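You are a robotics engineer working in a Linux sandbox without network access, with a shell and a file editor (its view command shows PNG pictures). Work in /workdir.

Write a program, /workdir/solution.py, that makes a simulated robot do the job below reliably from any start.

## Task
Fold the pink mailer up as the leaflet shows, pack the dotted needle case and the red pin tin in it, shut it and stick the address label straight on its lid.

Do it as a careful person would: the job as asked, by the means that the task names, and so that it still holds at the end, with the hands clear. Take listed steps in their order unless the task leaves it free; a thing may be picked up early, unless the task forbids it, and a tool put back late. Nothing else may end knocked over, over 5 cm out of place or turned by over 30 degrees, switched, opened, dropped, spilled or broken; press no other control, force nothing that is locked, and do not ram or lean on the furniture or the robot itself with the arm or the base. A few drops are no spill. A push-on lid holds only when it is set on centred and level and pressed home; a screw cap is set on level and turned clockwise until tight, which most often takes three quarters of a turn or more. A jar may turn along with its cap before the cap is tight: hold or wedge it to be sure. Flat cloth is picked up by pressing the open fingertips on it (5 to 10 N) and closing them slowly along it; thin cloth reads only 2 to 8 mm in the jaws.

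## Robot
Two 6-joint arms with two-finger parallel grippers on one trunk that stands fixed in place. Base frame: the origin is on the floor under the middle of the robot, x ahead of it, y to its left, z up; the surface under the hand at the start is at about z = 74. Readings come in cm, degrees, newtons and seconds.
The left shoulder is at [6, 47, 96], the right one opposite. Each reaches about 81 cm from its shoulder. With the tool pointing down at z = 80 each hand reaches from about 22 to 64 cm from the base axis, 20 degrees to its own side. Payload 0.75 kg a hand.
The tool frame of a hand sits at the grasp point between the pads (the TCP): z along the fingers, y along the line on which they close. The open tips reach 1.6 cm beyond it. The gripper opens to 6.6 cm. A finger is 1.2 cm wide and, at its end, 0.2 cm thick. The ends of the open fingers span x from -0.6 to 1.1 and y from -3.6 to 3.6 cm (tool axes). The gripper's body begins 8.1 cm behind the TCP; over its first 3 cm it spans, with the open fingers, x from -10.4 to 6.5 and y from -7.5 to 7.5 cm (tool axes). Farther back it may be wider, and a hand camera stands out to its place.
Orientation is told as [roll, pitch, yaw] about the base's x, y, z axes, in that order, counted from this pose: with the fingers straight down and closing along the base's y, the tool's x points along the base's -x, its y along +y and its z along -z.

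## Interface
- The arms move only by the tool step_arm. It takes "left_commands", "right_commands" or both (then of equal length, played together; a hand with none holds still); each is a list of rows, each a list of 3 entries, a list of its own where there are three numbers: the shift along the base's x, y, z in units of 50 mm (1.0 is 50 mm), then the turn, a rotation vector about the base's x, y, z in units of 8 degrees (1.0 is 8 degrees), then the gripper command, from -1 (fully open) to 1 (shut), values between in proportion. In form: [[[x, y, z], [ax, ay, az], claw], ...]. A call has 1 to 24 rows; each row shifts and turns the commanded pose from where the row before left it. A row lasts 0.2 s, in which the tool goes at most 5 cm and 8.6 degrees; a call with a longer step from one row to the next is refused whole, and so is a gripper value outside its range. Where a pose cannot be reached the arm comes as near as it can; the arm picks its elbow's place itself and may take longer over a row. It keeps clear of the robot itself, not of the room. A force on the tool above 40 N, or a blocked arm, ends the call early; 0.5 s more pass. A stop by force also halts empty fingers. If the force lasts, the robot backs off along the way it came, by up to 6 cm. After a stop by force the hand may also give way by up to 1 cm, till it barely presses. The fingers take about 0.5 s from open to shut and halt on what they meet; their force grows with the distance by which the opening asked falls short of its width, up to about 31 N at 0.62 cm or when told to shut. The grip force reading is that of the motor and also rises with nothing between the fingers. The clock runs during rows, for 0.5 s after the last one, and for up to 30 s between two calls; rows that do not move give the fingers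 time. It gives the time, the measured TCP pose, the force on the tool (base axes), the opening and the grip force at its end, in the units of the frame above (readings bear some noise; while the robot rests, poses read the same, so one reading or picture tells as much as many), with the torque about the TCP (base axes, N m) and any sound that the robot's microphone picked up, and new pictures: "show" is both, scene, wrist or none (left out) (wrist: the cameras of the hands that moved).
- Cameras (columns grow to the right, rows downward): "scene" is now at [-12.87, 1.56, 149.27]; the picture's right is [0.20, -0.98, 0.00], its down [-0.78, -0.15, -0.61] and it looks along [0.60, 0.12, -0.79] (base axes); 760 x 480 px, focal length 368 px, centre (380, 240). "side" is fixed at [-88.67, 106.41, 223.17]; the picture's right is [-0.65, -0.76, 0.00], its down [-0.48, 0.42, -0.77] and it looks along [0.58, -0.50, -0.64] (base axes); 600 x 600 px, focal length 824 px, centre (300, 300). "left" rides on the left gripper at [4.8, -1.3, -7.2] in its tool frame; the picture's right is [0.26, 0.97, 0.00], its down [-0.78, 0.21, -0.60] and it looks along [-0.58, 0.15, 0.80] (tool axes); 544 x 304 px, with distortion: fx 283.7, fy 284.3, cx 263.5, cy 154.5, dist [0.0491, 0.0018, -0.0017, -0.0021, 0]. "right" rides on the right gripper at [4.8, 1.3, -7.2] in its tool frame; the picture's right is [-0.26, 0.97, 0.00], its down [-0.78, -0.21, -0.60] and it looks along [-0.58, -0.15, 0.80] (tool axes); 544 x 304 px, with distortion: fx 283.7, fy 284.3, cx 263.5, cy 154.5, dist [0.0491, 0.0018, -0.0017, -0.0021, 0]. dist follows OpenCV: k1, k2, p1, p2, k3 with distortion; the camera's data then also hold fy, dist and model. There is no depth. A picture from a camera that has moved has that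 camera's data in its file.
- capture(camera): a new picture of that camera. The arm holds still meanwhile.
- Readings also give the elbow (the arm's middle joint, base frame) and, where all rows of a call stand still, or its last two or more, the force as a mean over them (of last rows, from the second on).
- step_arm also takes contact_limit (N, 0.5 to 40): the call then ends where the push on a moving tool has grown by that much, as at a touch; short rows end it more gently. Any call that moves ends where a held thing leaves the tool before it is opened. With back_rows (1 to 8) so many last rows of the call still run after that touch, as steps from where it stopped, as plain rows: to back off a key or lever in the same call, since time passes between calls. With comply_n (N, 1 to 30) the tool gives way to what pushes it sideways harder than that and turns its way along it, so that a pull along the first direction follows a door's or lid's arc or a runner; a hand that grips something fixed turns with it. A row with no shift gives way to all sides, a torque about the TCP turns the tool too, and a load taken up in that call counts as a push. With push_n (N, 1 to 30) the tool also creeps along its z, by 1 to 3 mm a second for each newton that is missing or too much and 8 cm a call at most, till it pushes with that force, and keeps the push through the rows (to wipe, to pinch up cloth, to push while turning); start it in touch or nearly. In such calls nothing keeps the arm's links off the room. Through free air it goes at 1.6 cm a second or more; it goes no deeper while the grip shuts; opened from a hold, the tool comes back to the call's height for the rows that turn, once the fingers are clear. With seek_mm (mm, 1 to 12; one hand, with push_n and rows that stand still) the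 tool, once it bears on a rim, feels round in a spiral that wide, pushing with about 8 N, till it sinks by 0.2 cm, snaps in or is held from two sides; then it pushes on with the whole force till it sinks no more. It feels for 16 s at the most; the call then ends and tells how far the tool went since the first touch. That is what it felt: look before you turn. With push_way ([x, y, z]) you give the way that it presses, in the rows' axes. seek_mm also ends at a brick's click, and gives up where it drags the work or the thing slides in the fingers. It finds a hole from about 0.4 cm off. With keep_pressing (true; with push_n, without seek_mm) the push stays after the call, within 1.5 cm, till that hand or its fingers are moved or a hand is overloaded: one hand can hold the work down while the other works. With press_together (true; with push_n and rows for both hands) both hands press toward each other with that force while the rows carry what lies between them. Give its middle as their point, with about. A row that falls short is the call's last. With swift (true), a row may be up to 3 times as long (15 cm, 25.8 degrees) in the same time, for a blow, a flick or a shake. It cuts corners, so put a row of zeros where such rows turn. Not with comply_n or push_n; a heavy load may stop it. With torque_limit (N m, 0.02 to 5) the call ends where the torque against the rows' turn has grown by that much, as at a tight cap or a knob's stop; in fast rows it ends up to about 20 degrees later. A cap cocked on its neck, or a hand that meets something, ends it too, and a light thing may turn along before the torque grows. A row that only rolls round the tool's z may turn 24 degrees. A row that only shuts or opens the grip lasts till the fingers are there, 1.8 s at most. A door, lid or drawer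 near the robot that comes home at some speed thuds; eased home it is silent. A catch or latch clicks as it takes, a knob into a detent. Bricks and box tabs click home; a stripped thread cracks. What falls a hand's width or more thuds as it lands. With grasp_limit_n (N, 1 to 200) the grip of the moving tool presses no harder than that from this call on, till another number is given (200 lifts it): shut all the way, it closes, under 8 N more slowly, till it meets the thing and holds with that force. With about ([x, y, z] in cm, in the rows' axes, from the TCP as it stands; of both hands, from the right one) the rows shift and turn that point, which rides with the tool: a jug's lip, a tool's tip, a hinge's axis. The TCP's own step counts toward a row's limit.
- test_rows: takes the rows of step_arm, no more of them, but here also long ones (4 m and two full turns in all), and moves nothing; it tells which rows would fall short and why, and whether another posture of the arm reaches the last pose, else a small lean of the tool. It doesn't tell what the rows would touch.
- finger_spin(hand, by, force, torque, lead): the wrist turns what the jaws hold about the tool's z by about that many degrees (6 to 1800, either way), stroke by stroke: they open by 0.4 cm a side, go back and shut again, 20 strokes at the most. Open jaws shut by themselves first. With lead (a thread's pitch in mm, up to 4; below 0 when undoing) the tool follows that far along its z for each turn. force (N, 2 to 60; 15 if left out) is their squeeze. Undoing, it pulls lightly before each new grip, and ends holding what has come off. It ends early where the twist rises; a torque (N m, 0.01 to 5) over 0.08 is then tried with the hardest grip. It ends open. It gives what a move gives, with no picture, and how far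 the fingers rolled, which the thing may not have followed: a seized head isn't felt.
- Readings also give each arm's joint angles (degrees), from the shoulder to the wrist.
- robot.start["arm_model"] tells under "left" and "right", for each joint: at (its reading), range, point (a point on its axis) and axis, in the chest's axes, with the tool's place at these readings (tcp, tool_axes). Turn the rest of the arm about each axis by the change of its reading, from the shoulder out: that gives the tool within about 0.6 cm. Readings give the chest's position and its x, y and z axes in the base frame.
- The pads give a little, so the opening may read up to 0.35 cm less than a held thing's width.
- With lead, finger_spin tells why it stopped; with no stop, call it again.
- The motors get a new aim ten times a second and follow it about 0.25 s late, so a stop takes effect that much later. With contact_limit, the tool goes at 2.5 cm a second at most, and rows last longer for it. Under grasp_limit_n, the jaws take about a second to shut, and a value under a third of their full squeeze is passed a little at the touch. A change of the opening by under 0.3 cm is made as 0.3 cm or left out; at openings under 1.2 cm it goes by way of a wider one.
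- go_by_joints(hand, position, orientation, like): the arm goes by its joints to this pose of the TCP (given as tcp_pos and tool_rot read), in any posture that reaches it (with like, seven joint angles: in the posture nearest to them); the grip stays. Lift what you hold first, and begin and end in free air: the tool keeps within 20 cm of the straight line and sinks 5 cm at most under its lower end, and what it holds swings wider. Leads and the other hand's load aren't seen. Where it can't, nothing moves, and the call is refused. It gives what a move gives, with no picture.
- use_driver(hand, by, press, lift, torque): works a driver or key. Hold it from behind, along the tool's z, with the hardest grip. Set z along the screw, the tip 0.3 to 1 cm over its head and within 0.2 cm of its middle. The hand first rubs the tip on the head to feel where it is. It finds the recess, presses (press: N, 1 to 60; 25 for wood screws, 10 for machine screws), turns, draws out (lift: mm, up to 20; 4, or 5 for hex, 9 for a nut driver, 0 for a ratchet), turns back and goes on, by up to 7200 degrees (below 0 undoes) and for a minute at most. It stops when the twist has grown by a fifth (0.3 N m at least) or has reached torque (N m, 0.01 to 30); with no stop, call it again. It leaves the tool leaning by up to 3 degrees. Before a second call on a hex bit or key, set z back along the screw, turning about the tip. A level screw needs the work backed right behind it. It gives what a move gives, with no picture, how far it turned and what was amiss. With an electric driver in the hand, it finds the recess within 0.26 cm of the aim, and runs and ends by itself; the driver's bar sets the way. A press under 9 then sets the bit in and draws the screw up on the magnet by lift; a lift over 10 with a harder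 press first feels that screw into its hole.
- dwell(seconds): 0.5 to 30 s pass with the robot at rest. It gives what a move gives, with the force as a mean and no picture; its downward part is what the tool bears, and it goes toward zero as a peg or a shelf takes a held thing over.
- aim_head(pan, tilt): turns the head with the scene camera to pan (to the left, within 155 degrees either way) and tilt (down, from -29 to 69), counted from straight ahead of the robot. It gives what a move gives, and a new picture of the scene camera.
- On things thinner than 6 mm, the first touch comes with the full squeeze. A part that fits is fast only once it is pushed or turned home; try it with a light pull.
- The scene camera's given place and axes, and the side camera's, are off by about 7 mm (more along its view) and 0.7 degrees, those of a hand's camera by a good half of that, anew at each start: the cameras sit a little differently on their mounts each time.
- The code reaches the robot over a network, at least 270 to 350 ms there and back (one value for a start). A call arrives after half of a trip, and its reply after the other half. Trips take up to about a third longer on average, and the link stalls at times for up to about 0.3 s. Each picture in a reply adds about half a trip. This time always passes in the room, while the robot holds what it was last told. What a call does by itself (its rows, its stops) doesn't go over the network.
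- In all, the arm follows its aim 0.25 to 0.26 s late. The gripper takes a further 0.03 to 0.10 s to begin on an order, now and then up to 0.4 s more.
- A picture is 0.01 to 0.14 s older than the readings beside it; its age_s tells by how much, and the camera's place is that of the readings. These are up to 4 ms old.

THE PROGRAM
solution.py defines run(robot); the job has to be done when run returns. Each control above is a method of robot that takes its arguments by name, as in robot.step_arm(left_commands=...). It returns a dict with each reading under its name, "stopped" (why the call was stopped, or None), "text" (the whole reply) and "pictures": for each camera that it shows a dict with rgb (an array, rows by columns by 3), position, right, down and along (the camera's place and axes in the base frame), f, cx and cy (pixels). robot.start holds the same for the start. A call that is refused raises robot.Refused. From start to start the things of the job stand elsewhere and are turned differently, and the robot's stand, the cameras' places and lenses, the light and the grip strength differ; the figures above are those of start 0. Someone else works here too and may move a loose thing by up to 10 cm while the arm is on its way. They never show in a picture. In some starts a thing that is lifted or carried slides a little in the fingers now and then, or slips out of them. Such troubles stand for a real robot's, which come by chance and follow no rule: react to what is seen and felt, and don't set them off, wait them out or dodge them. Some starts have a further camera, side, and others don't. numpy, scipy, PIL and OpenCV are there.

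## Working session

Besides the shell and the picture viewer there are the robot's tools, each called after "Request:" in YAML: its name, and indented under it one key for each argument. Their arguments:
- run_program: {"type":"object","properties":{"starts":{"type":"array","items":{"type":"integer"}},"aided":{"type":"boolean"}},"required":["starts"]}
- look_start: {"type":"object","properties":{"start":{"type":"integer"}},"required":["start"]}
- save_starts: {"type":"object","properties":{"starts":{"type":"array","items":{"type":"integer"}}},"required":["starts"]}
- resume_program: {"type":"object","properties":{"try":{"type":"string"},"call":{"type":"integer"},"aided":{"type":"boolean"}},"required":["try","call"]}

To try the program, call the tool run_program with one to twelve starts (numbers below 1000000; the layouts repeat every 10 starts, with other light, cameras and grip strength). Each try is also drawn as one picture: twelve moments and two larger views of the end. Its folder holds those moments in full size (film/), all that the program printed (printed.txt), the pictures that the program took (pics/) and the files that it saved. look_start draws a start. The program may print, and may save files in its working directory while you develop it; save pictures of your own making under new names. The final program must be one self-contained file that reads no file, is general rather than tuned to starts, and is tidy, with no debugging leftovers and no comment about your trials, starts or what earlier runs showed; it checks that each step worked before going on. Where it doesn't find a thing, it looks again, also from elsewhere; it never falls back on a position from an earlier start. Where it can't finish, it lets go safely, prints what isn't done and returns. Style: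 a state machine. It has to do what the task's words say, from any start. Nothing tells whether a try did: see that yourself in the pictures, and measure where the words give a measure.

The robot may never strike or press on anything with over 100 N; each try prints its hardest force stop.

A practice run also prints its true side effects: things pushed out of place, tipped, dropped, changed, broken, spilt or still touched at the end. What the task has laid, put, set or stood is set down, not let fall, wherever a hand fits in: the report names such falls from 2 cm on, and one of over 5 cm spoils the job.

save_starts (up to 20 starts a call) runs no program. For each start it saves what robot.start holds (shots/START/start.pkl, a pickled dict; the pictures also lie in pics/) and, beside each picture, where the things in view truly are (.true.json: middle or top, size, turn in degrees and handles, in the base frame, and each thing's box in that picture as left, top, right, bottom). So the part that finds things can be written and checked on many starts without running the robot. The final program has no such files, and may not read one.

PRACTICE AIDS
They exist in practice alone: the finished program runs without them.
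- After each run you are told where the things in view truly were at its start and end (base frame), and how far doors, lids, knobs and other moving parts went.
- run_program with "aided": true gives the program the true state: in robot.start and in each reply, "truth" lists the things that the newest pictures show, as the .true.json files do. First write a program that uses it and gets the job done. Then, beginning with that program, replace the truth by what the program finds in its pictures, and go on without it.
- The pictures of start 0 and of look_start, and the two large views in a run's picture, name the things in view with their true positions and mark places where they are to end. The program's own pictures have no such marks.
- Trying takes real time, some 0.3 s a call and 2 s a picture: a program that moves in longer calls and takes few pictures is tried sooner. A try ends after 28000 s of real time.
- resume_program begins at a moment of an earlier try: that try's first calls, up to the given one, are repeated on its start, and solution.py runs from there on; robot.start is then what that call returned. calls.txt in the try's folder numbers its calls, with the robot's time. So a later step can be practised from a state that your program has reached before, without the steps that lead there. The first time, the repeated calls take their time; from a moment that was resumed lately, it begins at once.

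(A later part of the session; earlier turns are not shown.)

Request:
run_program:
  starts: [52,53,54,55,56,57,58,59,60,61,65,67]
  aided: true

```text
start 52: the program ran to its end; ended at 1450 s after 479 calls; force stops 0; side effects: none; picture: runs/065_start52/film.png
truly, at the start (base frame, cm): pink mailer middle [34.0, 1.7, 75.0], turned -86.0 degrees; dotted needle case middle [49.6, 26.2, 75.7], turned 117.0 degrees; pink mailer inside top [34.4, 1.8, 75.2], turned -86.0 degrees; red pin tin middle [35.7, 30.5, 75.7], turned 91.0 degrees; address label middle [36.1, -26.8, 82.4], turned -92.0 degrees; pink mailer right front ear middle [27.0, -9.1, 75.0], turned to -0.0 degrees (shut 90.0, open 0.0); pink mailer right outer wall middle [34.8, -9.3, 75.0], turned to 0.0 degrees (shut 90.0, open 0.0); pink mailer right wall top middle [35.1, -12.4, 75.0], turned to -0.0 degrees (shut 90.0, open 0.0); pink mailer front wall middle [26.2, 1.1, 75.0], turned to 0.0 degrees (shut 90.0, open 0.0); pink mailer left inner wall middle [32.7, 18.9, 75.0], turned to -0.0 degrees (shut 90.0, open 0.0); pink mailer left wall top middle [32.9, 15.9, 75.0], turned to -0.0 degrees (shut 90.0, open 0.0); pink mailer right inner wall middle [35.3, -15.4, 75.0], turned to -0.0 degrees (shut 90.0, open 0.0); pink mailer left outer wall middle [33.2, 12.8, 75.0], turned to 0.0 degrees (shut 90.0, open 0.0); pink mailer left back ear middle [41.0, 12.5, 75.0], turned to 0.0 degrees (shut 90.0, open 0.0); black project board middle [36.6, 2.2, 74.4], turned -92.0 degrees; pink mailer right back ear middle [42.5, -7.9, 75.0], turned to 0.0 degrees (shut 90.0, open 0.0)
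truly, at the end (base frame, cm): pink mailer middle [35.2, -0.8, 75.0], turned -92.0 degrees; dotted needle case middle [35.9, 3.1, 76.0], turned -3.0 degrees; pink mailer inside top [35.6, -0.8, 75.2], turned -92.0 degrees; red pin tin middle [35.8, -3.9, 76.0], turned 59.0 degrees; address label middle [35.6, -3.1, 80.5], turned -91.0 degrees; label feeder middle [40.8, -27.0, 78.6], turned -92.0 degrees; pink mailer right wall top middle [35.0, -8.8, 80.5], turned to 91.5 degrees (shut 90.0, open 0.0); pink mailer right front ear middle [32.1, -8.7, 77.7], turned to 89.4 degrees (shut 90.0, open 0.0); pink mailer right outer wall middle [35.0, -9.2, 77.8], turned to 89.5 degrees (shut 90.0, open 0.0); pink mailer right inner wall middle [35.0, -8.4, 77.9], turned to 87.7 degrees (shut 90.0, open 0.0); pink mailer right lid wing middle [35.1, -7.9, 78.3], turned to 93.2 degrees (shut 90.0, open 0.0); pink mailer right back ear middle [37.9, -8.9, 77.6], turned to 89.4 degrees (shut 90.0, open 0.0); pink mailer left wall top middle [35.5, 7.2, 80.5], turned to 92.3 degrees (shut 90.0, open 0.0); pink mailer left front ear middle [32.5, 7.3, 77.7], turned to 89.4 degrees (shut 90.0, open 0.0); pink mailer left outer wall middle [35.5, 7.5, 77.8], turned to 89.5 degrees (shut 90.0, open 0.0); pink mailer left inner wall middle [35.5, 6.8, 77.9], turned to 87.0 degrees (shut 90.0, open 0.0)
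truly, parts that move: pink mailer right front ear turns from 90 (shut) to 0 (open) degrees: -0 at the start, -30.2 to 146.3 on the way, 89.4 at the end; pink mailer right outer wall turns from 90 (shut) to 0 (open) degrees: 0 at the start, -0.2 to 90.5 on the way, 89.5 at the end; pink mailer right wall top turns from 90 (shut) to 0 (open) degrees: -0 at the start, -0.7 to 98.9 on the way, 91.5 at the end; pink mailer front wall turns from 90 (shut) to 0 (open) degrees: 0 at the start, 0 to 147.5 on the way, 89.1 at the end; pink mailer left inner wall turns from 90 (shut) to 0 (open) degrees: -0 at the start, -0 to 102.7 on the way, 87 at the end; pink mailer left wall top turns from 90 (shut) to 0 (open) degrees: -0 at the start, -0 to 94.7 on the way, 92.3 at the end; pink mailer right inner wall turns from 90 (shut) to 0 (open) degrees: -0 at the start, -0 to 100.9 on the way, 87.7 at the end; pink mailer left outer wall turns from 90 (shut) to 0 (open) degrees: 0 at the start, -0.3 to 91.8 on the way, 89.5 at the end

start 53: the program ran to its end; ended at 1379 s after 441 calls; force stops 1, the hardest at 40 N; side effects: none; picture: runs/065_start53/film.png
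truly, at the start (base frame, cm): pink mailer middle [31.0, 3.3, 75.0], turned -63.0 degrees; dotted needle case middle [49.7, 36.8, 75.7], turned 57.0 degrees; pink mailer inside top [31.4, 3.4, 75.2], turned -63.0 degrees; red pin tin middle [36.6, 40.0, 75.3], turned -25.0 degrees; address label middle [36.9, -27.0, 82.4], turned -90.0 degrees; pink mailer right outer wall middle [36.0, -6.7, 75.0], turned to 0.0 degrees (shut 90.0, open 0.0); pink mailer right wall top middle [37.4, -9.4, 75.0], turned to -0.0 degrees (shut 90.0, open 0.0); pink mailer right front ear middle [28.7, -9.4, 75.0], turned to -0.0 degrees (shut 90.0, open 0.0); pink mailer right inner wall middle [38.7, -12.1, 75.0], turned to -0.0 degrees (shut 90.0, open 0.0); pink mailer right back ear middle [42.5, -2.4, 75.0], turned to 0.0 degrees (shut 90.0, open 0.0); black project board middle [36.1, 2.0, 74.4], turned -90.0 degrees; pink mailer front wall middle [24.0, -0.3, 75.0], turned to 0.0 degrees (shut 90.0, open 0.0); pink mailer back wall middle [38.1, 6.8, 75.0], turned to -0.0 degrees (shut 90.0, open 0.0); pink mailer left back ear middle [33.3, 15.9, 75.0], turned to 0.0 degrees (shut 90.0, open 0.0); pink mailer left lid wing middle [40.9, 18.5, 75.0], turned to 0.0 degrees (shut 90.0, open 0.0); pink mailer right lid wing middle [49.2, 2.1, 75.0], turned to 0.0 degrees (shut 90.0, open 0.0)
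truly, at the end (base frame, cm): pink mailer middle [35.0, -2.5, 75.0], turned -96.0 degrees; dotted needle case middle [36.1, 1.1, 76.0], turned -1.0 degrees; pink mailer inside top [35.4, -2.6, 75.2], turned -96.0 degrees; red pin tin middle [37.1, -6.1, 76.0], turned -68.0 degrees; address label middle [34.9, -4.9, 80.5], turned -95.0 degrees; label feeder middle [41.6, -27.0, 78.6], turned -90.0 degrees; pink mailer right wall top middle [34.2, -10.5, 80.6], turned to 88.4 degrees (shut 90.0, open 0.0); pink mailer right outer wall middle [34.2, -10.8, 77.8], turned to 89.5 degrees (shut 90.0, open 0.0); pink mailer right front ear middle [31.3, -10.2, 77.7], turned to 89.4 degrees (shut 90.0, open 0.0); pink mailer right inner wall middle [34.3, -10.1, 77.9], turned to 90.9 degrees (shut 90.0, open 0.0); pink mailer right lid wing middle [34.4, -9.5, 78.3], turned to 95.9 degrees (shut 90.0, open 0.0); pink mailer right back ear middle [37.1, -10.8, 77.6], turned to 89.4 degrees (shut 90.0, open 0.0); pink mailer left wall top middle [35.8, 5.4, 80.6], turned to 87.9 degrees (shut 90.0, open 0.0); pink mailer left front ear middle [32.9, 5.7, 77.7], turned to 89.4 degrees (shut 90.0, open 0.0); pink mailer left outer wall middle [35.9, 5.8, 77.8], turned to 89.5 degrees (shut 90.0, open 0.0); pink mailer left inner wall middle [35.8, 5.1, 77.9], turned to 91.3 degrees (shut 90.0, open 0.0)
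truly, parts that move: pink mailer right outer wall turns from 90 (shut) to 0 (open) degrees: 0 at the start, -0.2 to 90.5 on the way, 89.5 at the end; pink mailer right wall top turns from 90 (shut) to 0 (open) degrees: -0 at the start, -1 to 98.5 on the way, 88.4 at the end; pink mailer right front ear turns from 90 (shut) to 0 (open) degrees: -0 at the start, -51.3 to 145.2 on the way, 89.4 at the end; pink mailer right inner wall turns from 90 (shut) to 0 (open) degrees: -0 at the start, -0 to 100.9 on the way, 90.9 at the end; pink mailer right back ear turns from 90 (shut) to 0 (open) degrees: 0 at the start, -21.4 to 147 on the way, 89.4 at the end; pink mailer front wall turns from 90 (shut) to 0 (open) degrees: 0 at the start, 0 to 153.1 on the way, 89.1 at the end; pink mailer back wall turns from 90 (shut) to 0 (open) degrees: -0 at the start, -0.1 to 145.6 on the way, 91.3 at the end; pink mailer left back ear turns from 90 (shut) to 0 (open) degrees: 0 at the start, -44.7 to 149.1 on the way, 89.4 at the end

start 54: the program ran to its end; ended at 482 s after 174 calls; force stops 1, the hardest at 40 N; side effects: none; picture: runs/065_start54/film.png
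truly, at the start (base frame, cm): pink mailer middle [33.8, -4.3, 75.0], turned -57.0 degrees; dotted needle case middle [50.6, 22.1, 75.7], turned 36.0 degrees; pink mailer inside top [34.1, -4.1, 75.2], turned -57.0 degrees; red pin tin middle [29.9, 30.0, 75.7], turned 141.0 degrees; address label middle [36.9, -32.4, 82.4], turned -93.0 degrees; pink mailer right front ear middle [32.9, -17.1, 75.0], turned to -0.0 degrees (shut 90.0, open 0.0); pink mailer left back ear middle [34.7, 8.5, 75.0], turned to 0.0 degrees (shut 90.0, open 0.0); pink mailer left inner wall middle [24.4, 10.1, 75.0], turned to -0.0 degrees (shut 90.0, open 0.0); pink mailer right outer wall middle [39.8, -13.6, 75.0], turned to 0.0 degrees (shut 90.0, open 0.0); pink mailer front wall middle [27.2, -8.6, 75.0], turned to 0.0 degrees (shut 90.0, open 0.0); pink mailer left wall top middle [26.1, 7.6, 75.0], turned to -0.0 degrees (shut 90.0, open 0.0); pink mailer right wall top middle [41.5, -16.2, 75.0], turned to -0.0 degrees (shut 90.0, open 0.0); pink mailer left lid wing middle [41.9, 12.0, 75.0], turned to 0.0 degrees (shut 90.0, open 0.0); pink mailer left outer wall middle [27.7, 5.0, 75.0], turned to 0.0 degrees (shut 90.0, open 0.0); pink mailer right inner wall middle [43.2, -18.7, 75.0], turned to -0.0 degrees (shut 90.0, open 0.0); black project board middle [37.9, -3.4, 74.4], turned -93.0 degrees
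truly, at the end (base frame, cm): pink mailer middle [34.2, 1.4, 75.0], turned -101.0 degrees; dotted needle case middle [50.6, 22.1, 75.7], turned 36.0 degrees; pink mailer inside top [34.5, 1.4, 75.2], turned -101.0 degrees; red pin tin middle [29.9, 30.0, 75.7], turned 141.0 degrees; address label middle [36.9, -32.4, 82.4], turned -93.0 degrees; label feeder middle [41.5, -32.7, 78.6], turned -93.0 degrees; pink mailer left inner wall middle [37.4, 18.2, 76.0], turned to 18.5 degrees (shut 90.0, open 0.0); pink mailer right inner wall middle [30.9, -15.3, 75.8], turned to 16.2 degrees (shut 90.0, open 0.0); pink mailer left wall top middle [36.8, 15.4, 75.1], turned to 0.3 degrees (shut 90.0, open 0.0); pink mailer right lid wing middle [39.6, -9.0, 85.4], turned to 0.9 degrees (shut 90.0, open 0.0); pink mailer left front ear middle [32.7, 10.3, 77.8], turned to 80.0 degrees (shut 90.0, open 0.0); pink mailer right wall top middle [31.5, -12.5, 75.1], turned to 0.5 degrees (shut 90.0, open 0.0); pink mailer left lid wing middle [43.1, 9.1, 85.4], turned to 0.4 degrees (shut 90.0, open 0.0); pink mailer left outer wall middle [36.2, 12.3, 75.1], turned to 0.2 degrees (shut 90.0, open 0.0); pink mailer left back ear middle [39.2, 8.9, 78.1], turned to 83.2 degrees (shut 90.0, open 0.0); pink mailer right outer wall middle [32.1, -9.5, 75.0], turned to -0.0 degrees (shut 90.0, open 0.0)
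truly, parts that move: pink mailer right front ear turns from 90 (shut) to 0 (open) degrees: -0 at the start, -70.2 to 0.4 on the way, -35.9 at the end; pink mailer left back ear turns from 90 (shut) to 0 (open) degrees: 0 at the start, -43.9 to 147.2 on the way, 83.2 at the end; pink mailer left inner wall turns from 90 (shut) to 0 (open) degrees: -0 at the start, -0 to 44 on the way, 18.5 at the end; pink mailer right outer wall turns from 90 (shut) to 0 (open) degrees: 0 at the start, -0.2 to 0.6 on the way, -0 at the end; pink mailer front wall turns from 90 (shut) to 0 (open) degrees: 0 at the start, 0 to 158.5 on the way, 86.1 at the end; pink mailer left wall top turns from 90 (shut) to 0 (open) degrees: -0 at the start, -0 to 6.2 on the way, 0.3 at the end; pink mailer right wall top turns from 90 (shut) to 0 (open) degrees: -0 at the start, -0 to 9.8 on the way, 0.5 at the end; pink mailer left lid wing turns from 90 (shut) to 0 (open) degrees: 0 at the start, 0 to 0.4 on the way, 0.4 at the end

start 55: the program ran to its end; ended at 1249 s after 412 calls; force stops 0; side effects: none; picture: runs/065_start55/film.png
truly, at the start (base frame, cm): pink mailer middle [39.4, -9.0, 75.0], turned -90.0 degrees; dotted needle case middle [58.7, 27.3, 75.7], turned 93.0 degrees; pink mailer inside top [39.8, -9.0, 75.2], turned -90.0 degrees; red pin tin middle [42.6, 28.8, 75.3], turned 34.0 degrees; address label middle [47.1, -37.9, 82.4], turned -90.0 degrees; pink mailer right outer wall middle [39.5, -20.1, 75.0], turned to -0.0 degrees (shut 90.0, open 0.0); pink mailer right wall top middle [39.5, -23.2, 75.0], turned to -0.0 degrees (shut 90.0, open 0.0); pink mailer right front ear middle [31.7, -19.2, 75.0], turned to -0.0 degrees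 (shut 90.0, open 0.0); pink mailer right inner wall middle [39.5, -26.2, 75.0], turned to -0.0 degrees (shut 90.0, open 0.0); pink mailer right back ear middle [47.2, -19.2, 75.0], turned to 0.0 degrees (shut 90.0, open 0.0); pink mailer front wall middle [31.6, -9.0, 75.0], turned to 0.0 degrees (shut 90.0, open 0.0); pink mailer back wall middle [47.3, -8.9, 75.0], turned to -0.0 degrees (shut 90.0, open 0.0); black project board middle [46.4, -8.9, 74.4], turned -90.0 degrees; pink mailer right lid wing middle [55.2, -18.1, 75.0], turned to 0.0 degrees (shut 90.0, open 0.0); pink mailer lid middle [55.1, -8.9, 75.0], turned to -0.0 degrees (shut 90.0, open 0.0); pink mailer left outer wall middle [39.4, 2.1, 75.0], turned to -0.0 degrees (shut 90.0, open 0.0)
truly, at the end (base frame, cm): pink mailer middle [36.2, -0.8, 75.0], turned -95.0 degrees; dotted needle case middle [37.3, 2.9, 76.0], turned 172.0 degrees; pink mailer inside top [36.6, -0.8, 75.2], turned -95.0 degrees; red pin tin middle [36.7, -3.7, 76.0], turned -1.0 degrees; address label middle [36.2, -3.2, 80.5], turned -94.0 degrees; label feeder middle [51.8, -37.9, 78.6], turned -90.0 degrees; pink mailer right wall top middle [35.5, -8.8, 80.5], turned to 90.8 degrees (shut 90.0, open 0.0); pink mailer right outer wall middle [35.5, -9.1, 77.8], turned to 89.5 degrees (shut 90.0, open 0.0); pink mailer right front ear middle [32.5, -8.5, 77.7], turned to 89.4 degrees (shut 90.0, open 0.0); pink mailer right inner wall middle [35.5, -8.4, 77.9], turned to 88.4 degrees (shut 90.0, open 0.0); pink mailer left wall top middle [36.9, 7.2, 80.6], turned to 89.9 degrees (shut 90.0, open 0.0); pink mailer right lid wing middle [35.6, -7.9, 78.3], turned to 92.7 degrees (shut 90.0, open 0.0); pink mailer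 right back ear middle [38.3, -9.0, 77.6], turned to 89.4 degrees (shut 90.0, open 0.0); pink mailer left front ear middle [34.0, 7.5, 77.7], turned to 89.4 degrees (shut 90.0, open 0.0); pink mailer left outer wall middle [37.0, 7.5, 77.8], turned to 89.5 degrees (shut 90.0, open 0.0); pink mailer left inner wall middle [36.9, 6.8, 77.9], turned to 89.4 degrees (shut 90.0, open 0.0)
truly, parts that move: pink mailer right outer wall turns from 90 (shut) to 0 (open) degrees: -0 at the start, -0.2 to 90.5 on the way, 89.5 at the end; pink mailer right wall top turns from 90 (shut) to 0 (open) degrees: -0 at the start, -0 to 94.4 on the way, 90.8 at the end; pink mailer right front ear turns from 90 (shut) to 0 (open) degrees: -0 at the start, -45.5 to 145.4 on the way, 89.4 at the end; pink mailer right inner wall turns from 90 (shut) to 0 (open) degrees: -0 at the start, -0.6 to 107 on the way, 88.4 at the end; pink mailer right back ear turns from 90 (shut) to 0 (open) degrees: 0 at the start, -27.1 to 146.9 on the way, 89.4 at the end; pink mailer front wall turns from 90 (shut) to 0 (open) degrees: 0 at the start, 0 to 151.3 on the way, 89.1 at the end; pink mailer back wall turns from 90 (shut) to 0 (open) degrees: -0 at the start, -0 to 147.5 on the way, 91.4 at the end; pink mailer right lid wing turns from 90 (shut) to 0 (open) degrees: 0 at the start, -1.3 to 162.4 on the way, 92.7 at the end

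start 56: the program ran to its end; ended at 1145 s after 378 calls; force stops 1, the hardest at 40 N; side effects: none; picture: runs/065_start56/film.png
truly, at the start (base frame, cm): pink mailer middle [29.6, -3.6, 75.0], turned -91.0 degrees; dotted needle case middle [46.8, 23.9, 75.7], turned -99.0 degrees; pink mailer inside top [30.0, -3.6, 75.2], turned -91.0 degrees; red pin tin middle [29.1, 20.5, 75.7], turned -108.0 degrees; address label middle [36.5, -32.8, 82.4], turned -91.0 degrees; label feeder middle [41.0, -32.9, 78.6], turned -91.0 degrees; pink mailer right back ear middle [37.1, -14.0, 75.0], turned to 0.0 degrees (shut 90.0, open 0.0); pink mailer right wall top middle [29.3, -17.8, 75.0], turned to -0.0 degrees (shut 90.0, open 0.0); pink mailer right inner wall middle [29.2, -20.8, 75.0], turned to -0.0 degrees (shut 90.0, open 0.0); pink mailer right outer wall middle [29.4, -14.7, 75.0], turned to 0.0 degrees (shut 90.0, open 0.0); pink mailer right lid wing middle [45.1, -13.1, 75.0], turned to 0.0 degrees (shut 90.0, open 0.0); pink mailer back wall middle [37.5, -3.8, 75.0], turned to -0.0 degrees (shut 90.0, open 0.0); pink mailer right front ear middle [21.6, -13.6, 75.0], turned to -0.0 degrees (shut 90.0, open 0.0); black project board middle [36.6, -3.7, 74.4], turned -91.0 degrees; pink mailer lid middle [45.3, -4.0, 75.0], turned to -0.0 degrees (shut 90.0, open 0.0); pink mailer left inner wall middle [30.0, 13.6, 75.0], turned to -0.0 degrees (shut 90.0, open 0.0)
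truly, at the end (base frame, cm): pink mailer middle [34.8, -2.7, 75.0], turned -95.0 degrees; dotted needle case middle [35.6, 0.9, 76.0], turned 174.0 degrees; pink mailer inside top [35.2, -2.7, 75.2], turned -95.0 degrees; red pin tin middle [35.0, -5.7, 76.0], turned -174.0 degrees; address label middle [34.7, -5.0, 80.5], turned -94.0 degrees; label feeder middle [41.2, -32.9, 78.6], turned -91.0 degrees; pink mailer right wall top middle [34.1, -10.7, 80.5], turned to 92.3 degrees (shut 90.0, open 0.0); pink mailer right outer wall middle [34.1, -11.0, 77.8], turned to 89.5 degrees (shut 90.0, open 0.0); pink mailer right front ear middle [31.2, -10.4, 77.7], turned to 89.4 degrees (shut 90.0, open 0.0); pink mailer right inner wall middle [34.1, -10.3, 77.9], turned to 86.9 degrees (shut 90.0, open 0.0); pink mailer right lid wing middle [34.3, -9.7, 78.3], turned to 93.3 degrees (shut 90.0, open 0.0); pink mailer right back ear middle [36.9, -10.9, 77.6], turned to 89.4 degrees (shut 90.0, open 0.0); pink mailer left wall top middle [35.5, 5.3, 80.5], turned to 94.6 degrees (shut 90.0, open 0.0); pink mailer left front ear middle [32.6, 5.6, 77.7], turned to 89.4 degrees (shut 90.0, open 0.0); pink mailer left outer wall middle [35.6, 5.6, 77.8], turned to 89.5 degrees (shut 90.0, open 0.0); pink mailer left inner wall middle [35.5, 4.9, 77.8], turned to 84.6 degrees (shut 90.0, open 0.0)
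truly, parts that move: pink mailer right back ear turns from 90 (shut) to 0 (open) degrees: 0 at the start, -25.2 to 149.4 on the way, 89.4 at the end; pink mailer right wall top turns from 90 (shut) to 0 (open) degrees: -0 at the start, -0 to 98.5 on the way, 92.3 at the end; pink mailer right inner wall turns from 90 (shut) to 0 (open) degrees: -0 at the start, -0 to 108.7 on the way, 86.9 at the end; pink mailer right outer wall turns from 90 (shut) to 0 (open) degrees: 0 at the start, -0.3 to 90.6 on the way, 89.5 at the end; pink mailer right lid wing turns from 90 (shut) to 0 (open) degrees: 0 at the start, -1.7 to 164 on the way, 93.3 at the end; pink mailer back wall turns from 90 (shut) to 0 (open) degrees: -0 at the start, -0.1 to 147 on the way, 91.4 at the end; pink mailer right front ear turns from 90 (shut) to 0 (open) degrees: -0 at the start, -70 to 143.3 on the way, 89.4 at the end; pink mailer lid turns from 90 (shut) to 0 (open) degrees: -0 at the start, -40.2 to 91.5 on the way, 91.2 at the end

start 57: the program ran to its end; ended at 1151 s after 387 calls; force stops 0; side effects: none; picture: runs/065_start57/film.png
truly, at the start (base frame, cm): pink mailer middle [34.7, 1.0, 75.0], turned -95.0 degrees; dotted needle case middle [54.7, 28.7, 75.7], turned 35.0 degrees; pink mailer inside top [35.1, 1.0, 75.2], turned -95.0 degrees; red pin tin middle [31.1, 30.2, 75.7], turned 161.0 degrees; address label middle [40.8, -32.6, 82.4], turned -91.0 degrees; pink mailer right outer wall middle [33.8, -10.0, 75.0], turned to 0.0 degrees (shut 90.0, open 0.0); pink mailer right wall top middle [33.5, -13.1, 75.0], turned to -0.0 degrees (shut 90.0, open 0.0); pink mailer right inner wall middle [33.3, -16.1, 75.0], turned to -0.0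 degrees (shut 90.0, open 0.0); pink mailer right back ear middle [41.6, -9.8, 75.0], turned to 0.0 degrees (shut 90.0, open 0.0); pink mailer right front ear middle [26.1, -8.5, 75.0], turned to -0.0 degrees (shut 90.0, open 0.0); black project board middle [40.9, -3.6, 74.4], turned -91.0 degrees; pink mailer back wall middle [42.6, 0.4, 75.0], turned to -0.0 degrees (shut 90.0, open 0.0); pink mailer front wall middle [26.9, 1.7, 75.0], turned to 0.0 degrees (shut 90.0, open 0.0); pink mailer right lid wing middle [49.6, -9.5, 75.0], turned to 0.0 degrees (shut 90.0, open 0.0); pink mailer left inner wall middle [36.2, 18.1, 75.0], turned to -0.0 degrees (shut 90.0, open 0.0); pink mailer left wall top middle [35.9, 15.2, 75.0], turned to -0.0 degrees (shut 90.0, open 0.0)
truly, at the end (base frame, cm): pink mailer middle [35.5, -1.6, 75.0], turned -90.0 degrees; dotted needle case middle [36.2, 2.0, 76.0], turned 0.0 degrees; pink mailer inside top [35.9, -1.6, 75.2], turned -90.0 degrees; address label middle [35.6, -3.8, 80.5], turned -89.0 degrees; label feeder middle [45.4, -32.8, 78.6], turned -91.0 degrees; pink mailer right wall top middle [35.5, -9.6, 80.5], turned to 91.6 degrees (shut 90.0, open 0.0); pink mailer right front ear middle [32.6, -9.6, 77.7], turned to 89.4 degrees (shut 90.0, open 0.0); pink mailer right outer wall middle [35.5, -10.0, 77.8], turned to 89.5 degrees (shut 90.0, open 0.0); pink mailer right inner wall middle [35.5, -9.2, 77.9], turned to 87.7 degrees (shut 90.0, open 0.0); pink mailer right lid wing middle [35.6, -8.7, 78.3], turned to 93.3 degrees (shut 90.0, open 0.0); pink mailer right back ear middle [38.4, -9.6, 77.6], turned to 89.4 degrees (shut 90.0, open 0.0); pink mailer left wall top middle [35.4, 6.4, 80.5], turned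 to 94.8 degrees (shut 90.0, open 0.0); pink mailer left front ear middle [32.5, 6.4, 77.7], turned to 89.4 degrees (shut 90.0, open 0.0); pink mailer left outer wall middle [35.4, 6.8, 77.8], turned to 89.5 degrees (shut 90.0, open 0.0); pink mailer left inner wall middle [35.4, 6.0, 77.8], turned to 84.4 degrees (shut 90.0, open 0.0); pink mailer left lid wing middle [35.5, 5.6, 78.3], turned to 91.0 degrees (shut 90.0, open 0.0)
truly, parts that move: pink mailer right outer wall turns from 90 (shut) to 0 (open) degrees: 0 at the start, -0.3 to 90.6 on the way, 89.5 at the end; pink mailer right wall top turns from 90 (shut) to 0 (open) degrees: -0 at the start, -0 to 98.5 on the way, 91.6 at the end; pink mailer right inner wall turns from 90 (shut) to 0 (open) degrees: -0 at the start, -0.1 to 100.5 on the way, 87.7 at the end; pink mailer right back ear turns from 90 (shut) to 0 (open) degrees: 0 at the start, -22.4 to 146.7 on the way, 89.4 at the end; pink mailer right front ear turns from 90 (shut) to 0 (open) degrees: -0 at the start, -45 to 145.8 on the way, 89.4 at the end; pink mailer back wall turns from 90 (shut) to 0 (open) degrees: -0 at the start, -0.2 to 145.9 on the way, 91.4 at the end; pink mailer front wall turns from 90 (shut) to 0 (open) degrees: 0 at the start, 0 to 151.3 on the way, 89.1 at the end; pink mailer right lid wing turns from 90 (shut) to 0 (open) degrees: 0 at the start, -2.8 to 163.8 on the way, 93.3 at the end

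start 58: the program ran to its end; ended at 1445 s after 478 calls; force stops 0; side effects: none; picture: runs/065_start58/film.png
truly, at the start (base frame, cm): pink mailer middle [44.4, -12.6, 75.0], turned 10.0 degrees; dotted needle case middle [50.4, 23.7, 75.7], turned -48.0 degrees; pink mailer inside top [44.4, -12.2, 75.2], turned 10.0 degrees; red pin tin middle [28.3, 17.2, 75.7], turned 116.0 degrees; address label middle [41.8, -37.1, 82.4], turned -90.0 degrees; pink mailer left front ear middle [35.7, -22.0, 75.0], turned to -0.0 degrees (shut 90.0, open 0.0); pink mailer left outer wall middle [33.5, -14.5, 75.0], turned to 0.0 degrees (shut 90.0, open 0.0); pink mailer left wall top middle [30.5, -15.0, 75.0], turned to -0.0 degrees (shut 90.0, open 0.0); pink mailer front wall middle [45.8, -20.3, 75.0], turned to 0.0 degrees (shut 90.0, open 0.0); pink mailer left inner wall middle [27.5, -15.5, 75.0], turned to -0.0 degrees (shut 90.0, open 0.0); pink mailer left back ear middle [33.0, -6.7, 75.0], turned to 0.0 degrees (shut 90.0, open 0.0); black project board middle [41.4, -8.1, 74.4], turned -90.0 degrees; pink mailer tuck flap middle [40.5, 10.1, 75.0], turned to -0.0 degrees (shut 90.0, open 0.0); pink mailer left lid wing middle [32.7, 1.3, 75.0], turned to 0.0 degrees (shut 90.0, open 0.0); pink mailer back wall middle [43.1, -4.8, 75.0], turned to -0.0 degrees (shut 90.0, open 0.0); pink mailer lid middle [41.7, 2.8, 75.0], turned to -0.0 degrees (shut 90.0, open 0.0)
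truly, at the end (base frame, cm): pink mailer middle [39.7, 1.8, 75.0], turned -60.0 degrees; dotted needle case middle [37.2, 5.2, 76.0], turned -148.0 degrees; pink mailer inside top [40.0, 2.0, 75.2], turned -60.0 degrees; red pin tin middle [40.3, 1.2, 76.0], turned 57.0 degrees; address label middle [42.0, -37.1, 82.4], turned -90.0 degrees; label feeder middle [46.6, -37.1, 78.6], turned -90.0 degrees; pink mailer left wall top middle [35.6, 8.8, 80.5], turned to 92.0 degrees (shut 90.0, open 0.0); pink mailer left lid wing middle [35.9, 7.9, 80.4], turned to 91.2 degrees (shut 90.0, open 0.0); pink mailer left back ear middle [38.2, 10.2, 77.7], turned to 89.4 degrees (shut 90.0, open 0.0); pink mailer left outer wall middle [35.5, 9.0, 77.8], turned to 89.5 degrees (shut 90.0, open 0.0); pink mailer left inner wall middle [35.8, 8.4, 77.9], turned to 87.3 degrees (shut 90.0, open 0.0); pink mailer left front ear middle [33.1, 7.3, 77.7], turned to 89.4 degrees (shut 90.0, open 0.0); pink mailer right front ear middle [41.2, -6.6, 77.7], turned to 89.4 degrees (shut 90.0, open 0.0); pink mailer lid middle [40.1, 2.1, 82.2], turned to 71.3 degrees (shut 90.0, open 0.0); pink mailer right wall top middle [43.7, -5.1, 80.6], turned to 87.3 degrees (shut 90.0, open 0.0); black project board middle [41.6, -8.1, 74.4], turned -90.0 degrees
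truly, parts that move: pink mailer left front ear turns from 90 (shut) to 0 (open) degrees: -0 at the start, -68.5 to 145 on the way, 89.4 at the end; pink mailer left outer wall turns from 90 (shut) to 0 (open) degrees: 0 at the start, -0.2 to 90.5 on the way, 89.5 at the end; pink mailer left wall top turns from 90 (shut) to 0 (open) degrees: -0 at the start, -0 to 95 on the way, 92 at the end; pink mailer front wall turns from 90 (shut) to 0 (open) degrees: 0 at the start, 0 to 158 on the way, 89.9 at the end; pink mailer left inner wall turns from 90 (shut) to 0 (open) degrees: -0 at the start, -0 to 105.2 on the way, 87.3 at the end; pink mailer left back ear turns from 90 (shut) to 0 (open) degrees: 0 at the start, -43.6 to 150 on the way, 89.4 at the end; pink mailer tuck flap turns from 90 (shut) to 0 (open) degrees: -0 at the start, -11.2 to 132.9 on the way, 101.3 at the end; pink mailer left lid wing turns from 90 (shut) to 0 (open) degrees: 0 at the start, -2.9 to 163.4 on the way, 91.2 at the end

start 59: the program ran to its end; ended at 1424 s after 478 calls; force stops 0; side effects: none; picture: runs/065_start59/film.png
truly, at the start (base frame, cm): pink mailer middle [40.2, 1.2, 75.0], turned -92.0 degrees; dotted needle case middle [63.4, 25.4, 75.7], turned -116.0 degrees; pink mailer inside top [40.6, 1.2, 75.2], turned -92.0 degrees; red pin tin middle [31.4, 24.9, 75.7], turned -109.0 degrees; address label middle [46.9, -28.0, 82.4], turned -92.0 degrees; pink mailer left inner wall middle [40.7, 18.4, 75.0], turned to -0.0 degrees (shut 90.0, open 0.0); pink mailer left wall top middle [40.6, 15.4, 75.0], turned to -0.0 degrees (shut 90.0, open 0.0); pink mailer left outer wall middle [40.5, 12.3, 75.0], turned to 0.0 degrees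 (shut 90.0, open 0.0); pink mailer left front ear middle [32.7, 11.7, 75.0], turned to -0.0 degrees (shut 90.0, open 0.0); pink mailer right front ear middle [32.2, -8.8, 75.0], turned to -0.0 degrees (shut 90.0, open 0.0); pink mailer right wall top middle [39.8, -12.9, 75.0], turned to -0.0 degrees (shut 90.0, open 0.0); pink mailer right outer wall middle [39.9, -9.8, 75.0], turned to 0.0 degrees (shut 90.0, open 0.0); pink mailer right inner wall middle [39.7, -15.9, 75.0], turned to -0.0 degrees (shut 90.0, open 0.0); pink mailer left back ear middle [48.3, 11.2, 75.0], turned to 0.0 degrees (shut 90.0, open 0.0); pink mailer front wall middle [32.3, 1.5, 75.0], turned to 0.0 degrees (shut 90.0, open 0.0); pink mailer right back ear middle [47.7, -9.2, 75.0], turned to 0.0 degrees (shut 90.0, open 0.0)
truly, at the end (base frame, cm): pink mailer middle [36.5, -1.2, 75.0], turned -90.0 degrees; dotted needle case middle [37.5, 2.8, 76.0], turned 180.0 degrees; pink mailer inside top [36.9, -1.2, 75.2], turned -90.0 degrees; red pin tin middle [37.4, -4.2, 76.0], turned -169.0 degrees; address label middle [36.7, -3.7, 80.5], turned -90.0 degrees; label feeder middle [51.7, -28.1, 78.6], turned -92.0 degrees; pink mailer right wall top middle [36.5, -9.2, 80.6], turned to 89.2 degrees (shut 90.0, open 0.0); pink mailer right front ear middle [33.5, -9.2, 77.7], turned to 89.4 degrees (shut 90.0, open 0.0); pink mailer right outer wall middle [36.5, -9.5, 77.8], turned to 89.5 degrees (shut 90.0, open 0.0); pink mailer right inner wall middle [36.5, -8.8, 77.9], turned to 90.0 degrees (shut 90.0, open 0.0); pink mailer left wall top middle [36.6, 6.8, 80.6], turned to 88.1 degrees (shut 90.0, open 0.0); pink mailer right lid wing middle [36.5, -8.2, 78.3], turned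 to 95.9 degrees (shut 90.0, open 0.0); pink mailer right back ear middle [39.3, -9.2, 77.6], turned to 89.4 degrees (shut 90.0, open 0.0); pink mailer left front ear middle [33.7, 6.9, 77.7], turned to 89.4 degrees (shut 90.0, open 0.0); pink mailer left outer wall middle [36.6, 7.2, 77.8], turned to 89.5 degrees (shut 90.0, open 0.0); pink mailer left inner wall middle [36.6, 6.5, 77.9], turned to 91.2 degrees (shut 90.0, open 0.0)
truly, parts that move: pink mailer left inner wall turns from 90 (shut) to 0 (open) degrees: -0 at the start, -0 to 108.8 on the way, 91.2 at the end; pink mailer left wall top turns from 90 (shut) to 0 (open) degrees: -0 at the start, -0 to 94.9 on the way, 88.1 at the end; pink mailer left outer wall turns from 90 (shut) to 0 (open) degrees: 0 at the start, -0.2 to 90.5 on the way, 89.5 at the end; pink mailer left front ear turns from 90 (shut) to 0 (open) degrees: -0 at the start, -55.7 to 144.6 on the way, 89.4 at the end; pink mailer right front ear turns from 90 (shut) to 0 (open) degrees: -0 at the start, -55.7 to 147.6 on the way, 89.4 at the end; pink mailer right wall top turns from 90 (shut) to 0 (open) degrees: -0 at the start, -0 to 98.5 on the way, 89.2 at the end; pink mailer right outer wall turns from 90 (shut) to 0 (open) degrees: 0 at the start, -0.2 to 90.5 on the way, 89.5 at the end; pink mailer right inner wall turns from 90 (shut) to 0 (open) degrees: -0 at the start, -0.1 to 101.6 on the way, 90 at the end

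start 60: the program ran to its end; ended at 1360 s after 439 calls; force stops 2, the hardest at 43 N; side effects: none; picture: runs/065_start60/film.png
truly, at the start (base frame, cm): pink mailer middle [40.1, -9.2, 75.0], turned 5.0 degrees; dotted needle case middle [56.9, 28.1, 75.7], turned 62.0 degrees; pink mailer inside top [40.1, -8.8, 75.2], turned 5.0 degrees; red pin tin middle [32.0, 26.2, 75.7], turned -23.0 degrees; address label middle [40.8, -29.2, 82.4], turned -91.0 degrees; pink mailer left outer wall middle [29.1, -10.2, 75.0], turned to -0.0 degrees (shut 90.0, open 0.0); pink mailer left front ear middle [30.7, -17.8, 75.0], turned to -0.0 degrees (shut 90.0, open 0.0); pink mailer left wall top middle [26.0, -10.5, 75.0], turned to -0.0 degrees (shut 90.0, open 0.0); pink mailer front wall middle [40.9, -17.0, 75.0], turned to 0.0 degrees (shut 90.0, open 0.0); pink mailer left back ear middle [29.2, -2.4, 75.0], turned to 0.0 degrees (shut 90.0, open 0.0); pink mailer left inner wall middle [23.0, -10.8, 75.0], turned to -0.0 degrees (shut 90.0, open 0.0); pink mailer back wall middle [39.4, -1.3, 75.0], turned to -0.0 degrees (shut 90.0, open 0.0); black project board middle [41.0, -0.2, 74.4], turned -91.0 degrees; pink mailer left lid wing middle [29.5, 5.6, 75.0], turned to 0.0 degrees (shut 90.0, open 0.0); label feeder middle [45.3, -29.3, 78.6], turned -91.0 degrees; pink mailer right outer wall middle [51.2, -8.1, 75.0], turned to -0.0 degrees (shut 90.0, open 0.0)
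truly, at the end (base frame, cm): pink mailer middle [36.0, -1.5, 75.0], turned -89.0 degrees; dotted needle case middle [36.0, 2.0, 76.0], turned 7.0 degrees; pink mailer inside top [36.4, -1.5, 75.2], turned -89.0 degrees; red pin tin middle [36.0, -4.6, 76.0], turned -81.0 degrees; address label middle [36.0, -3.8, 80.5], turned -89.0 degrees; label feeder middle [45.5, -29.3, 78.6], turned -91.0 degrees; pink mailer right wall top middle [36.1, -9.5, 80.5], turned to 90.7 degrees (shut 90.0, open 0.0); pink mailer right front ear middle [33.1, -9.6, 77.7], turned to 89.4 degrees (shut 90.0, open 0.0); pink mailer right outer wall middle [36.1, -9.9, 77.8], turned to 89.5 degrees (shut 90.0, open 0.0); pink mailer right inner wall middle [36.1, -9.2, 77.9], turned to 88.6 degrees (shut 90.0, open 0.0); pink mailer right lid wing middle [36.1, -8.5, 78.3], turned to 96.3 degrees (shut 90.0, open 0.0); pink mailer left wall top middle [35.9, 6.5, 80.5], turned to 90.3 degrees (shut 90.0, open 0.0); pink mailer right back ear middle [38.9, -9.5, 77.6], turned to 89.4 degrees (shut 90.0, open 0.0); pink mailer left front ear middle [32.9, 6.5, 77.7], turned to 89.4 degrees (shut 90.0, open 0.0); pink mailer left outer wall middle [35.9, 6.8, 77.8], turned to 89.5 degrees (shut 90.0, open 0.0); pink mailer left inner wall middle [35.9, 6.1, 77.9], turned to 89.0 degrees (shut 90.0, open 0.0)
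truly, parts that move: pink mailer left outer wall turns from 90 (shut) to 0 (open) degrees: -0 at the start, -0.2 to 91.8 on the way, 89.5 at the end; pink mailer left front ear turns from 90 (shut) to 0 (open) degrees: -0 at the start, -70.8 to 147.3 on the way, 89.4 at the end; pink mailer left wall top turns from 90 (shut) to 0 (open) degrees: -0 at the start, -0 to 94.1 on the way, 90.3 at the end; pink mailer front wall turns from 90 (shut) to 0 (open) degrees: 0 at the start, 0 to 158.7 on the way, 89.1 at the end; pink mailer left back ear turns from 90 (shut) to 0 (open) degrees: 0 at the start, -43.9 to 148.3 on the way, 89.4 at the end; pink mailer left inner wall turns from 90 (shut) to 0 (open) degrees: -0 at the start, -0 to 106.5 on the way, 89 at the end; pink mailer back wall turns from 90 (shut) to 0 (open) degrees: -0 at the start, -0.2 to 145.1 on the way, 91.4 at the end; pink mailer left lid wing turns from 90 (shut) to 0 (open) degrees: 0 at the start, -3.7 to 165.1 on the way, 96.3 at the end

start 61: the program ran to its end; ended at 1401 s after 475 calls; force stops 1, the hardest at 41 N; side effects: none; picture: runs/065_start61/film.png
truly, at the start (base frame, cm): pink mailer middle [34.7, 0.3, 75.0], turned -115.0 degrees; dotted needle case middle [48.2, 31.8, 75.7], turned -90.0 degrees; pink mailer inside top [35.1, 0.1, 75.2], turned -115.0 degrees; red pin tin middle [29.5, 24.2, 75.7], turned 29.0 degrees; address label middle [44.5, -31.6, 82.4], turned -87.0 degrees; pink mailer right outer wall middle [29.9, -9.8, 75.0], turned to 0.0 degrees (shut 90.0, open 0.0); pink mailer right back ear middle [37.3, -12.3, 75.0], turned to 0.0 degrees (shut 90.0, open 0.0); pink mailer right wall top middle [28.6, -12.6,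 75.0], turned to -0.0 degrees (shut 90.0, open 0.0); pink mailer left inner wall middle [42.1, 15.8, 75.0], turned to -0.0 degrees (shut 90.0, open 0.0); pink mailer right inner wall middle [27.3, -15.3, 75.0], turned to -0.0 degrees (shut 90.0, open 0.0); pink mailer left wall top middle [40.8, 13.1, 75.0], turned to -0.0 degrees (shut 90.0, open 0.0); pink mailer left front ear middle [32.1, 12.8, 75.0], turned to -0.0 degrees (shut 90.0, open 0.0); pink mailer left outer wall middle [39.5, 10.3, 75.0], turned to 0.0 degrees (shut 90.0, open 0.0); pink mailer back wall middle [41.8, -3.1, 75.0], turned to -0.0 degrees (shut 90.0, open 0.0); pink mailer right front ear middle [23.3, -5.7, 75.0], turned to -0.0 degrees (shut 90.0, open 0.0); pink mailer right lid wing middle [44.9, -14.8, 75.0], turned to 0.0 degrees (shut 90.0, open 0.0)
truly, at the end (base frame, cm): pink mailer middle [37.7, -1.9, 75.0], turned -77.0 degrees; dotted needle case middle [37.5, 2.0, 76.0], turned -166.0 degrees; pink mailer inside top [38.1, -1.8, 75.2], turned -77.0 degrees; red pin tin middle [40.5, -2.8, 76.0], turned -10.0 degrees; address label middle [44.7, -31.7, 82.4], turned -87.0 degrees; label feeder middle [49.2, -31.4, 78.6], turned -87.0 degrees; pink mailer right wall top middle [39.6, -9.7, 80.6], turned to 86.9 degrees (shut 90.0, open 0.0); pink mailer right front ear middle [36.7, -10.4, 77.7], turned to 89.4 degrees (shut 90.0, open 0.0); pink mailer right lid wing middle [39.1, -8.8, 80.3], turned to 95.9 degrees (shut 90.0, open 0.0); pink mailer right outer wall middle [39.7, -10.0, 77.8], turned to 89.5 degrees (shut 90.0, open 0.0); pink mailer left wall top middle [35.9, 5.9, 80.5], turned to 93.3 degrees (shut 90.0, open 0.0); pink mailer right inner wall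 middle [39.5, -9.3, 77.9], turned to 92.3 degrees (shut 90.0, open 0.0); pink mailer left lid wing middle [36.0, 4.8, 80.4], turned to 97.4 degrees (shut 90.0, open 0.0); pink mailer left outer wall middle [35.8, 6.2, 77.8], turned to 89.5 degrees (shut 90.0, open 0.0); pink mailer left front ear middle [33.1, 5.2, 77.7], turned to 89.4 degrees (shut 90.0, open 0.0); pink mailer left back ear middle [38.8, 6.6, 77.7], turned to 89.4 degrees (shut 90.0, open 0.0)
truly, parts that move: pink mailer right outer wall turns from 90 (shut) to 0 (open) degrees: 0 at the start, -0.2 to 90.5 on the way, 89.5 at the end; pink mailer right back ear turns from 90 (shut) to 0 (open) degrees: 0 at the start, -15.7 to 150.2 on the way, 89.4 at the end; pink mailer right wall top turns from 90 (shut) to 0 (open) degrees: -0 at the start, -0 to 94.7 on the way, 86.9 at the end; pink mailer left inner wall turns from 90 (shut) to 0 (open) degrees: -0 at the start, -0 to 101.4 on the way, 85.9 at the end; pink mailer right inner wall turns from 90 (shut) to 0 (open) degrees: -0 at the start, -0 to 110.2 on the way, 92.3 at the end; pink mailer left wall top turns from 90 (shut) to 0 (open) degrees: -0 at the start, -0 to 97.7 on the way, 93.3 at the end; pink mailer left front ear turns from 90 (shut) to 0 (open) degrees: -0 at the start, -69.9 to 148.5 on the way, 89.4 at the end; pink mailer left outer wall turns from 90 (shut) to 0 (open) degrees: 0 at the start, -0.2 to 90.6 on the way, 89.5 at the end

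start 65: the program ran to its end; ended at 1340 s after 441 calls; force stops 0; side effects: none; picture: runs/065_start65/film.png
truly, at the start (base frame, cm): pink mailer middle [39.4, -9.0, 75.0], turned -90.0 degrees; dotted needle case middle [58.7, 27.3, 75.7], turned 93.0 degrees; pink mailer inside top [39.8, -9.0, 75.2], turned -90.0 degrees; red pin tin middle [42.6, 28.8, 75.3], turned 34.0 degrees; address label middle [47.1, -37.9, 82.4], turned -90.0 degrees; pink mailer right outer wall middle [39.5, -20.1, 75.0], turned to -0.0 degrees (shut 90.0, open 0.0); pink mailer right wall top middle [39.5, -23.2, 75.0], turned to -0.0 degrees (shut 90.0, open 0.0); pink mailer right front ear middle [31.7, -19.2, 75.0], turned to -0.0 degrees (shut 90.0, open 0.0); pink mailer right inner wall middle [39.5, -26.2, 75.0], turned to -0.0 degrees (shut 90.0, open 0.0); pink mailer right back ear middle [47.2, -19.2, 75.0], turned to 0.0 degrees (shut 90.0, open 0.0); pink mailer front wall middle [31.6, -9.0, 75.0], turned to 0.0 degrees (shut 90.0, open 0.0); pink mailer back wall middle [47.3, -8.9, 75.0], turned to -0.0 degrees (shut 90.0, open 0.0); black project board middle [46.4, -8.9, 74.4], turned -90.0 degrees; pink mailer left inner wall middle [39.3, 8.2, 75.0], turned to -0.0 degrees (shut 90.0, open 0.0); pink mailer left wall top middle [39.4, 5.2, 75.0], turned to -0.0 degrees (shut 90.0, open 0.0); pink mailer right lid wing middle [55.2, -18.1, 75.0], turned to 0.0 degrees (shut 90.0, open 0.0)
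truly, at the end (base frame, cm): pink mailer middle [36.1, -0.1, 75.0], turned -95.0 degrees; dotted needle case middle [37.1, 3.6, 76.0], turned 172.0 degrees; pink mailer inside top [36.5, -0.2, 75.2], turned -95.0 degrees; red pin tin middle [36.4, -3.0, 76.0], turned 0.0 degrees; address label middle [36.2, -2.5, 80.5], turned -95.0 degrees; label feeder middle [51.8, -38.0, 78.6], turned -90.0 degrees; pink mailer right wall top middle [35.4, -8.1, 80.5], turned to 90.9 degrees (shut 90.0, open 0.0); pink mailer left wall top middle [36.9, 7.9, 80.5], turned to 91.2 degrees (shut 90.0, open 0.0); pink mailer left front ear middle [33.9, 8.1, 77.7], turned to 89.4 degrees (shut 90.0, open 0.0); pink mailer right outer wall middle [35.4, -8.4, 77.8], turned to 89.5 degrees (shut 90.0, open 0.0); pink mailer right front ear middle [32.5, -7.8, 77.7], turned to 89.4 degrees (shut 90.0, open 0.0); pink mailer left outer wall middle [36.9, 8.2, 77.8], turned to 89.5 degrees (shut 90.0, open 0.0); pink mailer right inner wall middle [35.4, -7.7, 77.9], turned to 88.3 degrees (shut 90.0, open 0.0); pink mailer right lid wing middle [35.6, -7.2, 78.3], turned to 93.2 degrees (shut 90.0, open 0.0); pink mailer right back ear middle [38.2, -8.4, 77.6], turned to 89.4 degrees (shut 90.0, open 0.0); pink mailer left inner wall middle [36.9, 7.5, 77.9], turned to 88.1 degrees (shut 90.0, open 0.0)
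truly, parts that move: pink mailer right outer wall turns from 90 (shut) to 0 (open) degrees: -0 at the start, -0.2 to 90.5 on the way, 89.5 at the end; pink mailer right wall top turns from 90 (shut) to 0 (open) degrees: -0 at the start, -0.2 to 94.1 on the way, 90.9 at the end; pink mailer right front ear turns from 90 (shut) to 0 (open) degrees: -0 at the start, -68.2 to 145 on the way, 89.4 at the end; pink mailer right inner wall turns from 90 (shut) to 0 (open) degrees: -0 at the start, -0 to 109.9 on the way, 88.3 at the end; pink mailer right back ear turns from 90 (shut) to 0 (open) degrees: 0 at the start, -28.9 to 149 on the way, 89.4 at the end; pink mailer front wall turns from 90 (shut) to 0 (open) degrees: 0 at the start, 0 to 157.9 on the way, 89.1 at the end; pink mailer back wall turns from 90 (shut) to 0 (open) degrees: -0 at the start, -0.1 to 148.4 on the way, 91.4 at the end; pink mailer left inner wall turns from 90 (shut) to 0 (open) degrees: -0 at the start, -0.2 to 109.2 on the way, 88.1 at the end

start 67: the program ran to its end; ended at 1290 s after 419 calls; force stops 0; side effects: none; picture: runs/065_start67/film.png
truly, at the start (base frame, cm): pink mailer middle [34.7, 1.0, 75.0], turned -95.0 degrees; dotted needle case middle [54.7, 28.8, 75.7], turned 35.0 degrees; pink mailer inside top [35.1, 1.0, 75.2], turned -95.0 degrees; red pin tin middle [31.1, 30.2, 75.7], turned 161.0 degrees; address label middle [40.8, -32.6, 82.4], turned -91.0 degrees; pink mailer right outer wall middle [33.8, -10.0, 75.0], turned to 0.0 degrees (shut 90.0, open 0.0); pink mailer right wall top middle [33.5, -13.1, 75.0], turned to -0.0 degrees (shut 90.0, open 0.0); pink mailer right inner wall middle [33.3, -16.1, 75.0], turned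 to -0.0 degrees (shut 90.0, open 0.0); pink mailer right back ear middle [41.6, -9.8, 75.0], turned to 0.0 degrees (shut 90.0, open 0.0); pink mailer right front ear middle [26.1, -8.5, 75.0], turned to -0.0 degrees (shut 90.0, open 0.0); black project board middle [40.9, -3.6, 74.4], turned -91.0 degrees; pink mailer back wall middle [42.6, 0.4, 75.0], turned to -0.0 degrees (shut 90.0, open 0.0); pink mailer front wall middle [26.9, 1.7, 75.0], turned to 0.0 degrees (shut 90.0, open 0.0); pink mailer left inner wall middle [36.2, 18.2, 75.0], turned to -0.0 degrees (shut 90.0, open 0.0); pink mailer left wall top middle [35.9, 15.2, 75.0], turned to -0.0 degrees (shut 90.0, open 0.0); pink mailer right lid wing middle [49.6, -9.4, 75.0], turned to 0.0 degrees (shut 90.0, open 0.0)
truly, at the end (base frame, cm): pink mailer middle [35.8, -0.2, 75.0], turned -89.0 degrees; dotted needle case middle [36.4, 3.6, 76.0], turned 3.0 degrees; pink mailer inside top [36.2, -0.1, 75.2], turned -89.0 degrees; red pin tin middle [37.1, -2.4, 76.0], turned 104.0 degrees; address label middle [36.1, -2.2, 80.5], turned -88.0 degrees; label feeder middle [45.5, -32.8, 78.6], turned -91.0 degrees; pink mailer right wall top middle [36.0, -8.2, 80.6], turned to 90.3 degrees (shut 90.0, open 0.0); pink mailer left wall top middle [35.6, 7.9, 80.5], turned to 90.9 degrees (shut 90.0, open 0.0); pink mailer right front ear middle [33.0, -8.2, 77.7], turned to 89.4 degrees (shut 90.0, open 0.0); pink mailer right outer wall middle [36.0, -8.5, 77.8], turned to 89.5 degrees (shut 90.0, open 0.0); pink mailer right inner wall middle [36.0, -7.8, 77.9], turned to 88.9 degrees (shut 90.0, open 0.0); pink mailer left front ear middle [32.6, 7.8, 77.7], turned to 89.4 degrees (shut 90.0, open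 0.0); pink mailer left outer wall middle [35.6, 8.2, 77.8], turned to 89.5 degrees (shut 90.0, open 0.0); pink mailer right lid wing middle [36.0, -7.1, 78.3], turned to 97.7 degrees (shut 90.0, open 0.0); pink mailer right back ear middle [38.8, -8.1, 77.6], turned to 89.4 degrees (shut 90.0, open 0.0); pink mailer left inner wall middle [35.6, 7.5, 77.9], turned to 88.4 degrees (shut 90.0, open 0.0)
truly, parts that move: pink mailer right outer wall turns from 90 (shut) to 0 (open) degrees: 0 at the start, -0.2 to 90.6 on the way, 89.5 at the end; pink mailer right wall top turns from 90 (shut) to 0 (open) degrees: -0 at the start, -0 to 98.8 on the way, 90.3 at the end; pink mailer right inner wall turns from 90 (shut) to 0 (open) degrees: -0 at the start, -0 to 100.6 on the way, 88.9 at the end; pink mailer right back ear turns from 90 (shut) to 0 (open) degrees: 0 at the start, -17.5 to 151.4 on the way, 89.4 at the end; pink mailer right front ear turns from 90 (shut) to 0 (open) degrees: -0 at the start, -58.5 to 144.3 on the way, 89.4 at the end; pink mailer back wall turns from 90 (shut) to 0 (open) degrees: -0 at the start, -0.1 to 144 on the way, 91.4 at the end; pink mailer front wall turns from 90 (shut) to 0 (open) degrees: 0 at the start, 0 to 155 on the way, 89.1 at the end; pink mailer left inner wall turns from 90 (shut) to 0 (open) degrees: -0 at the start, -0 to 100.1 on the way, 88.4 at the end
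```

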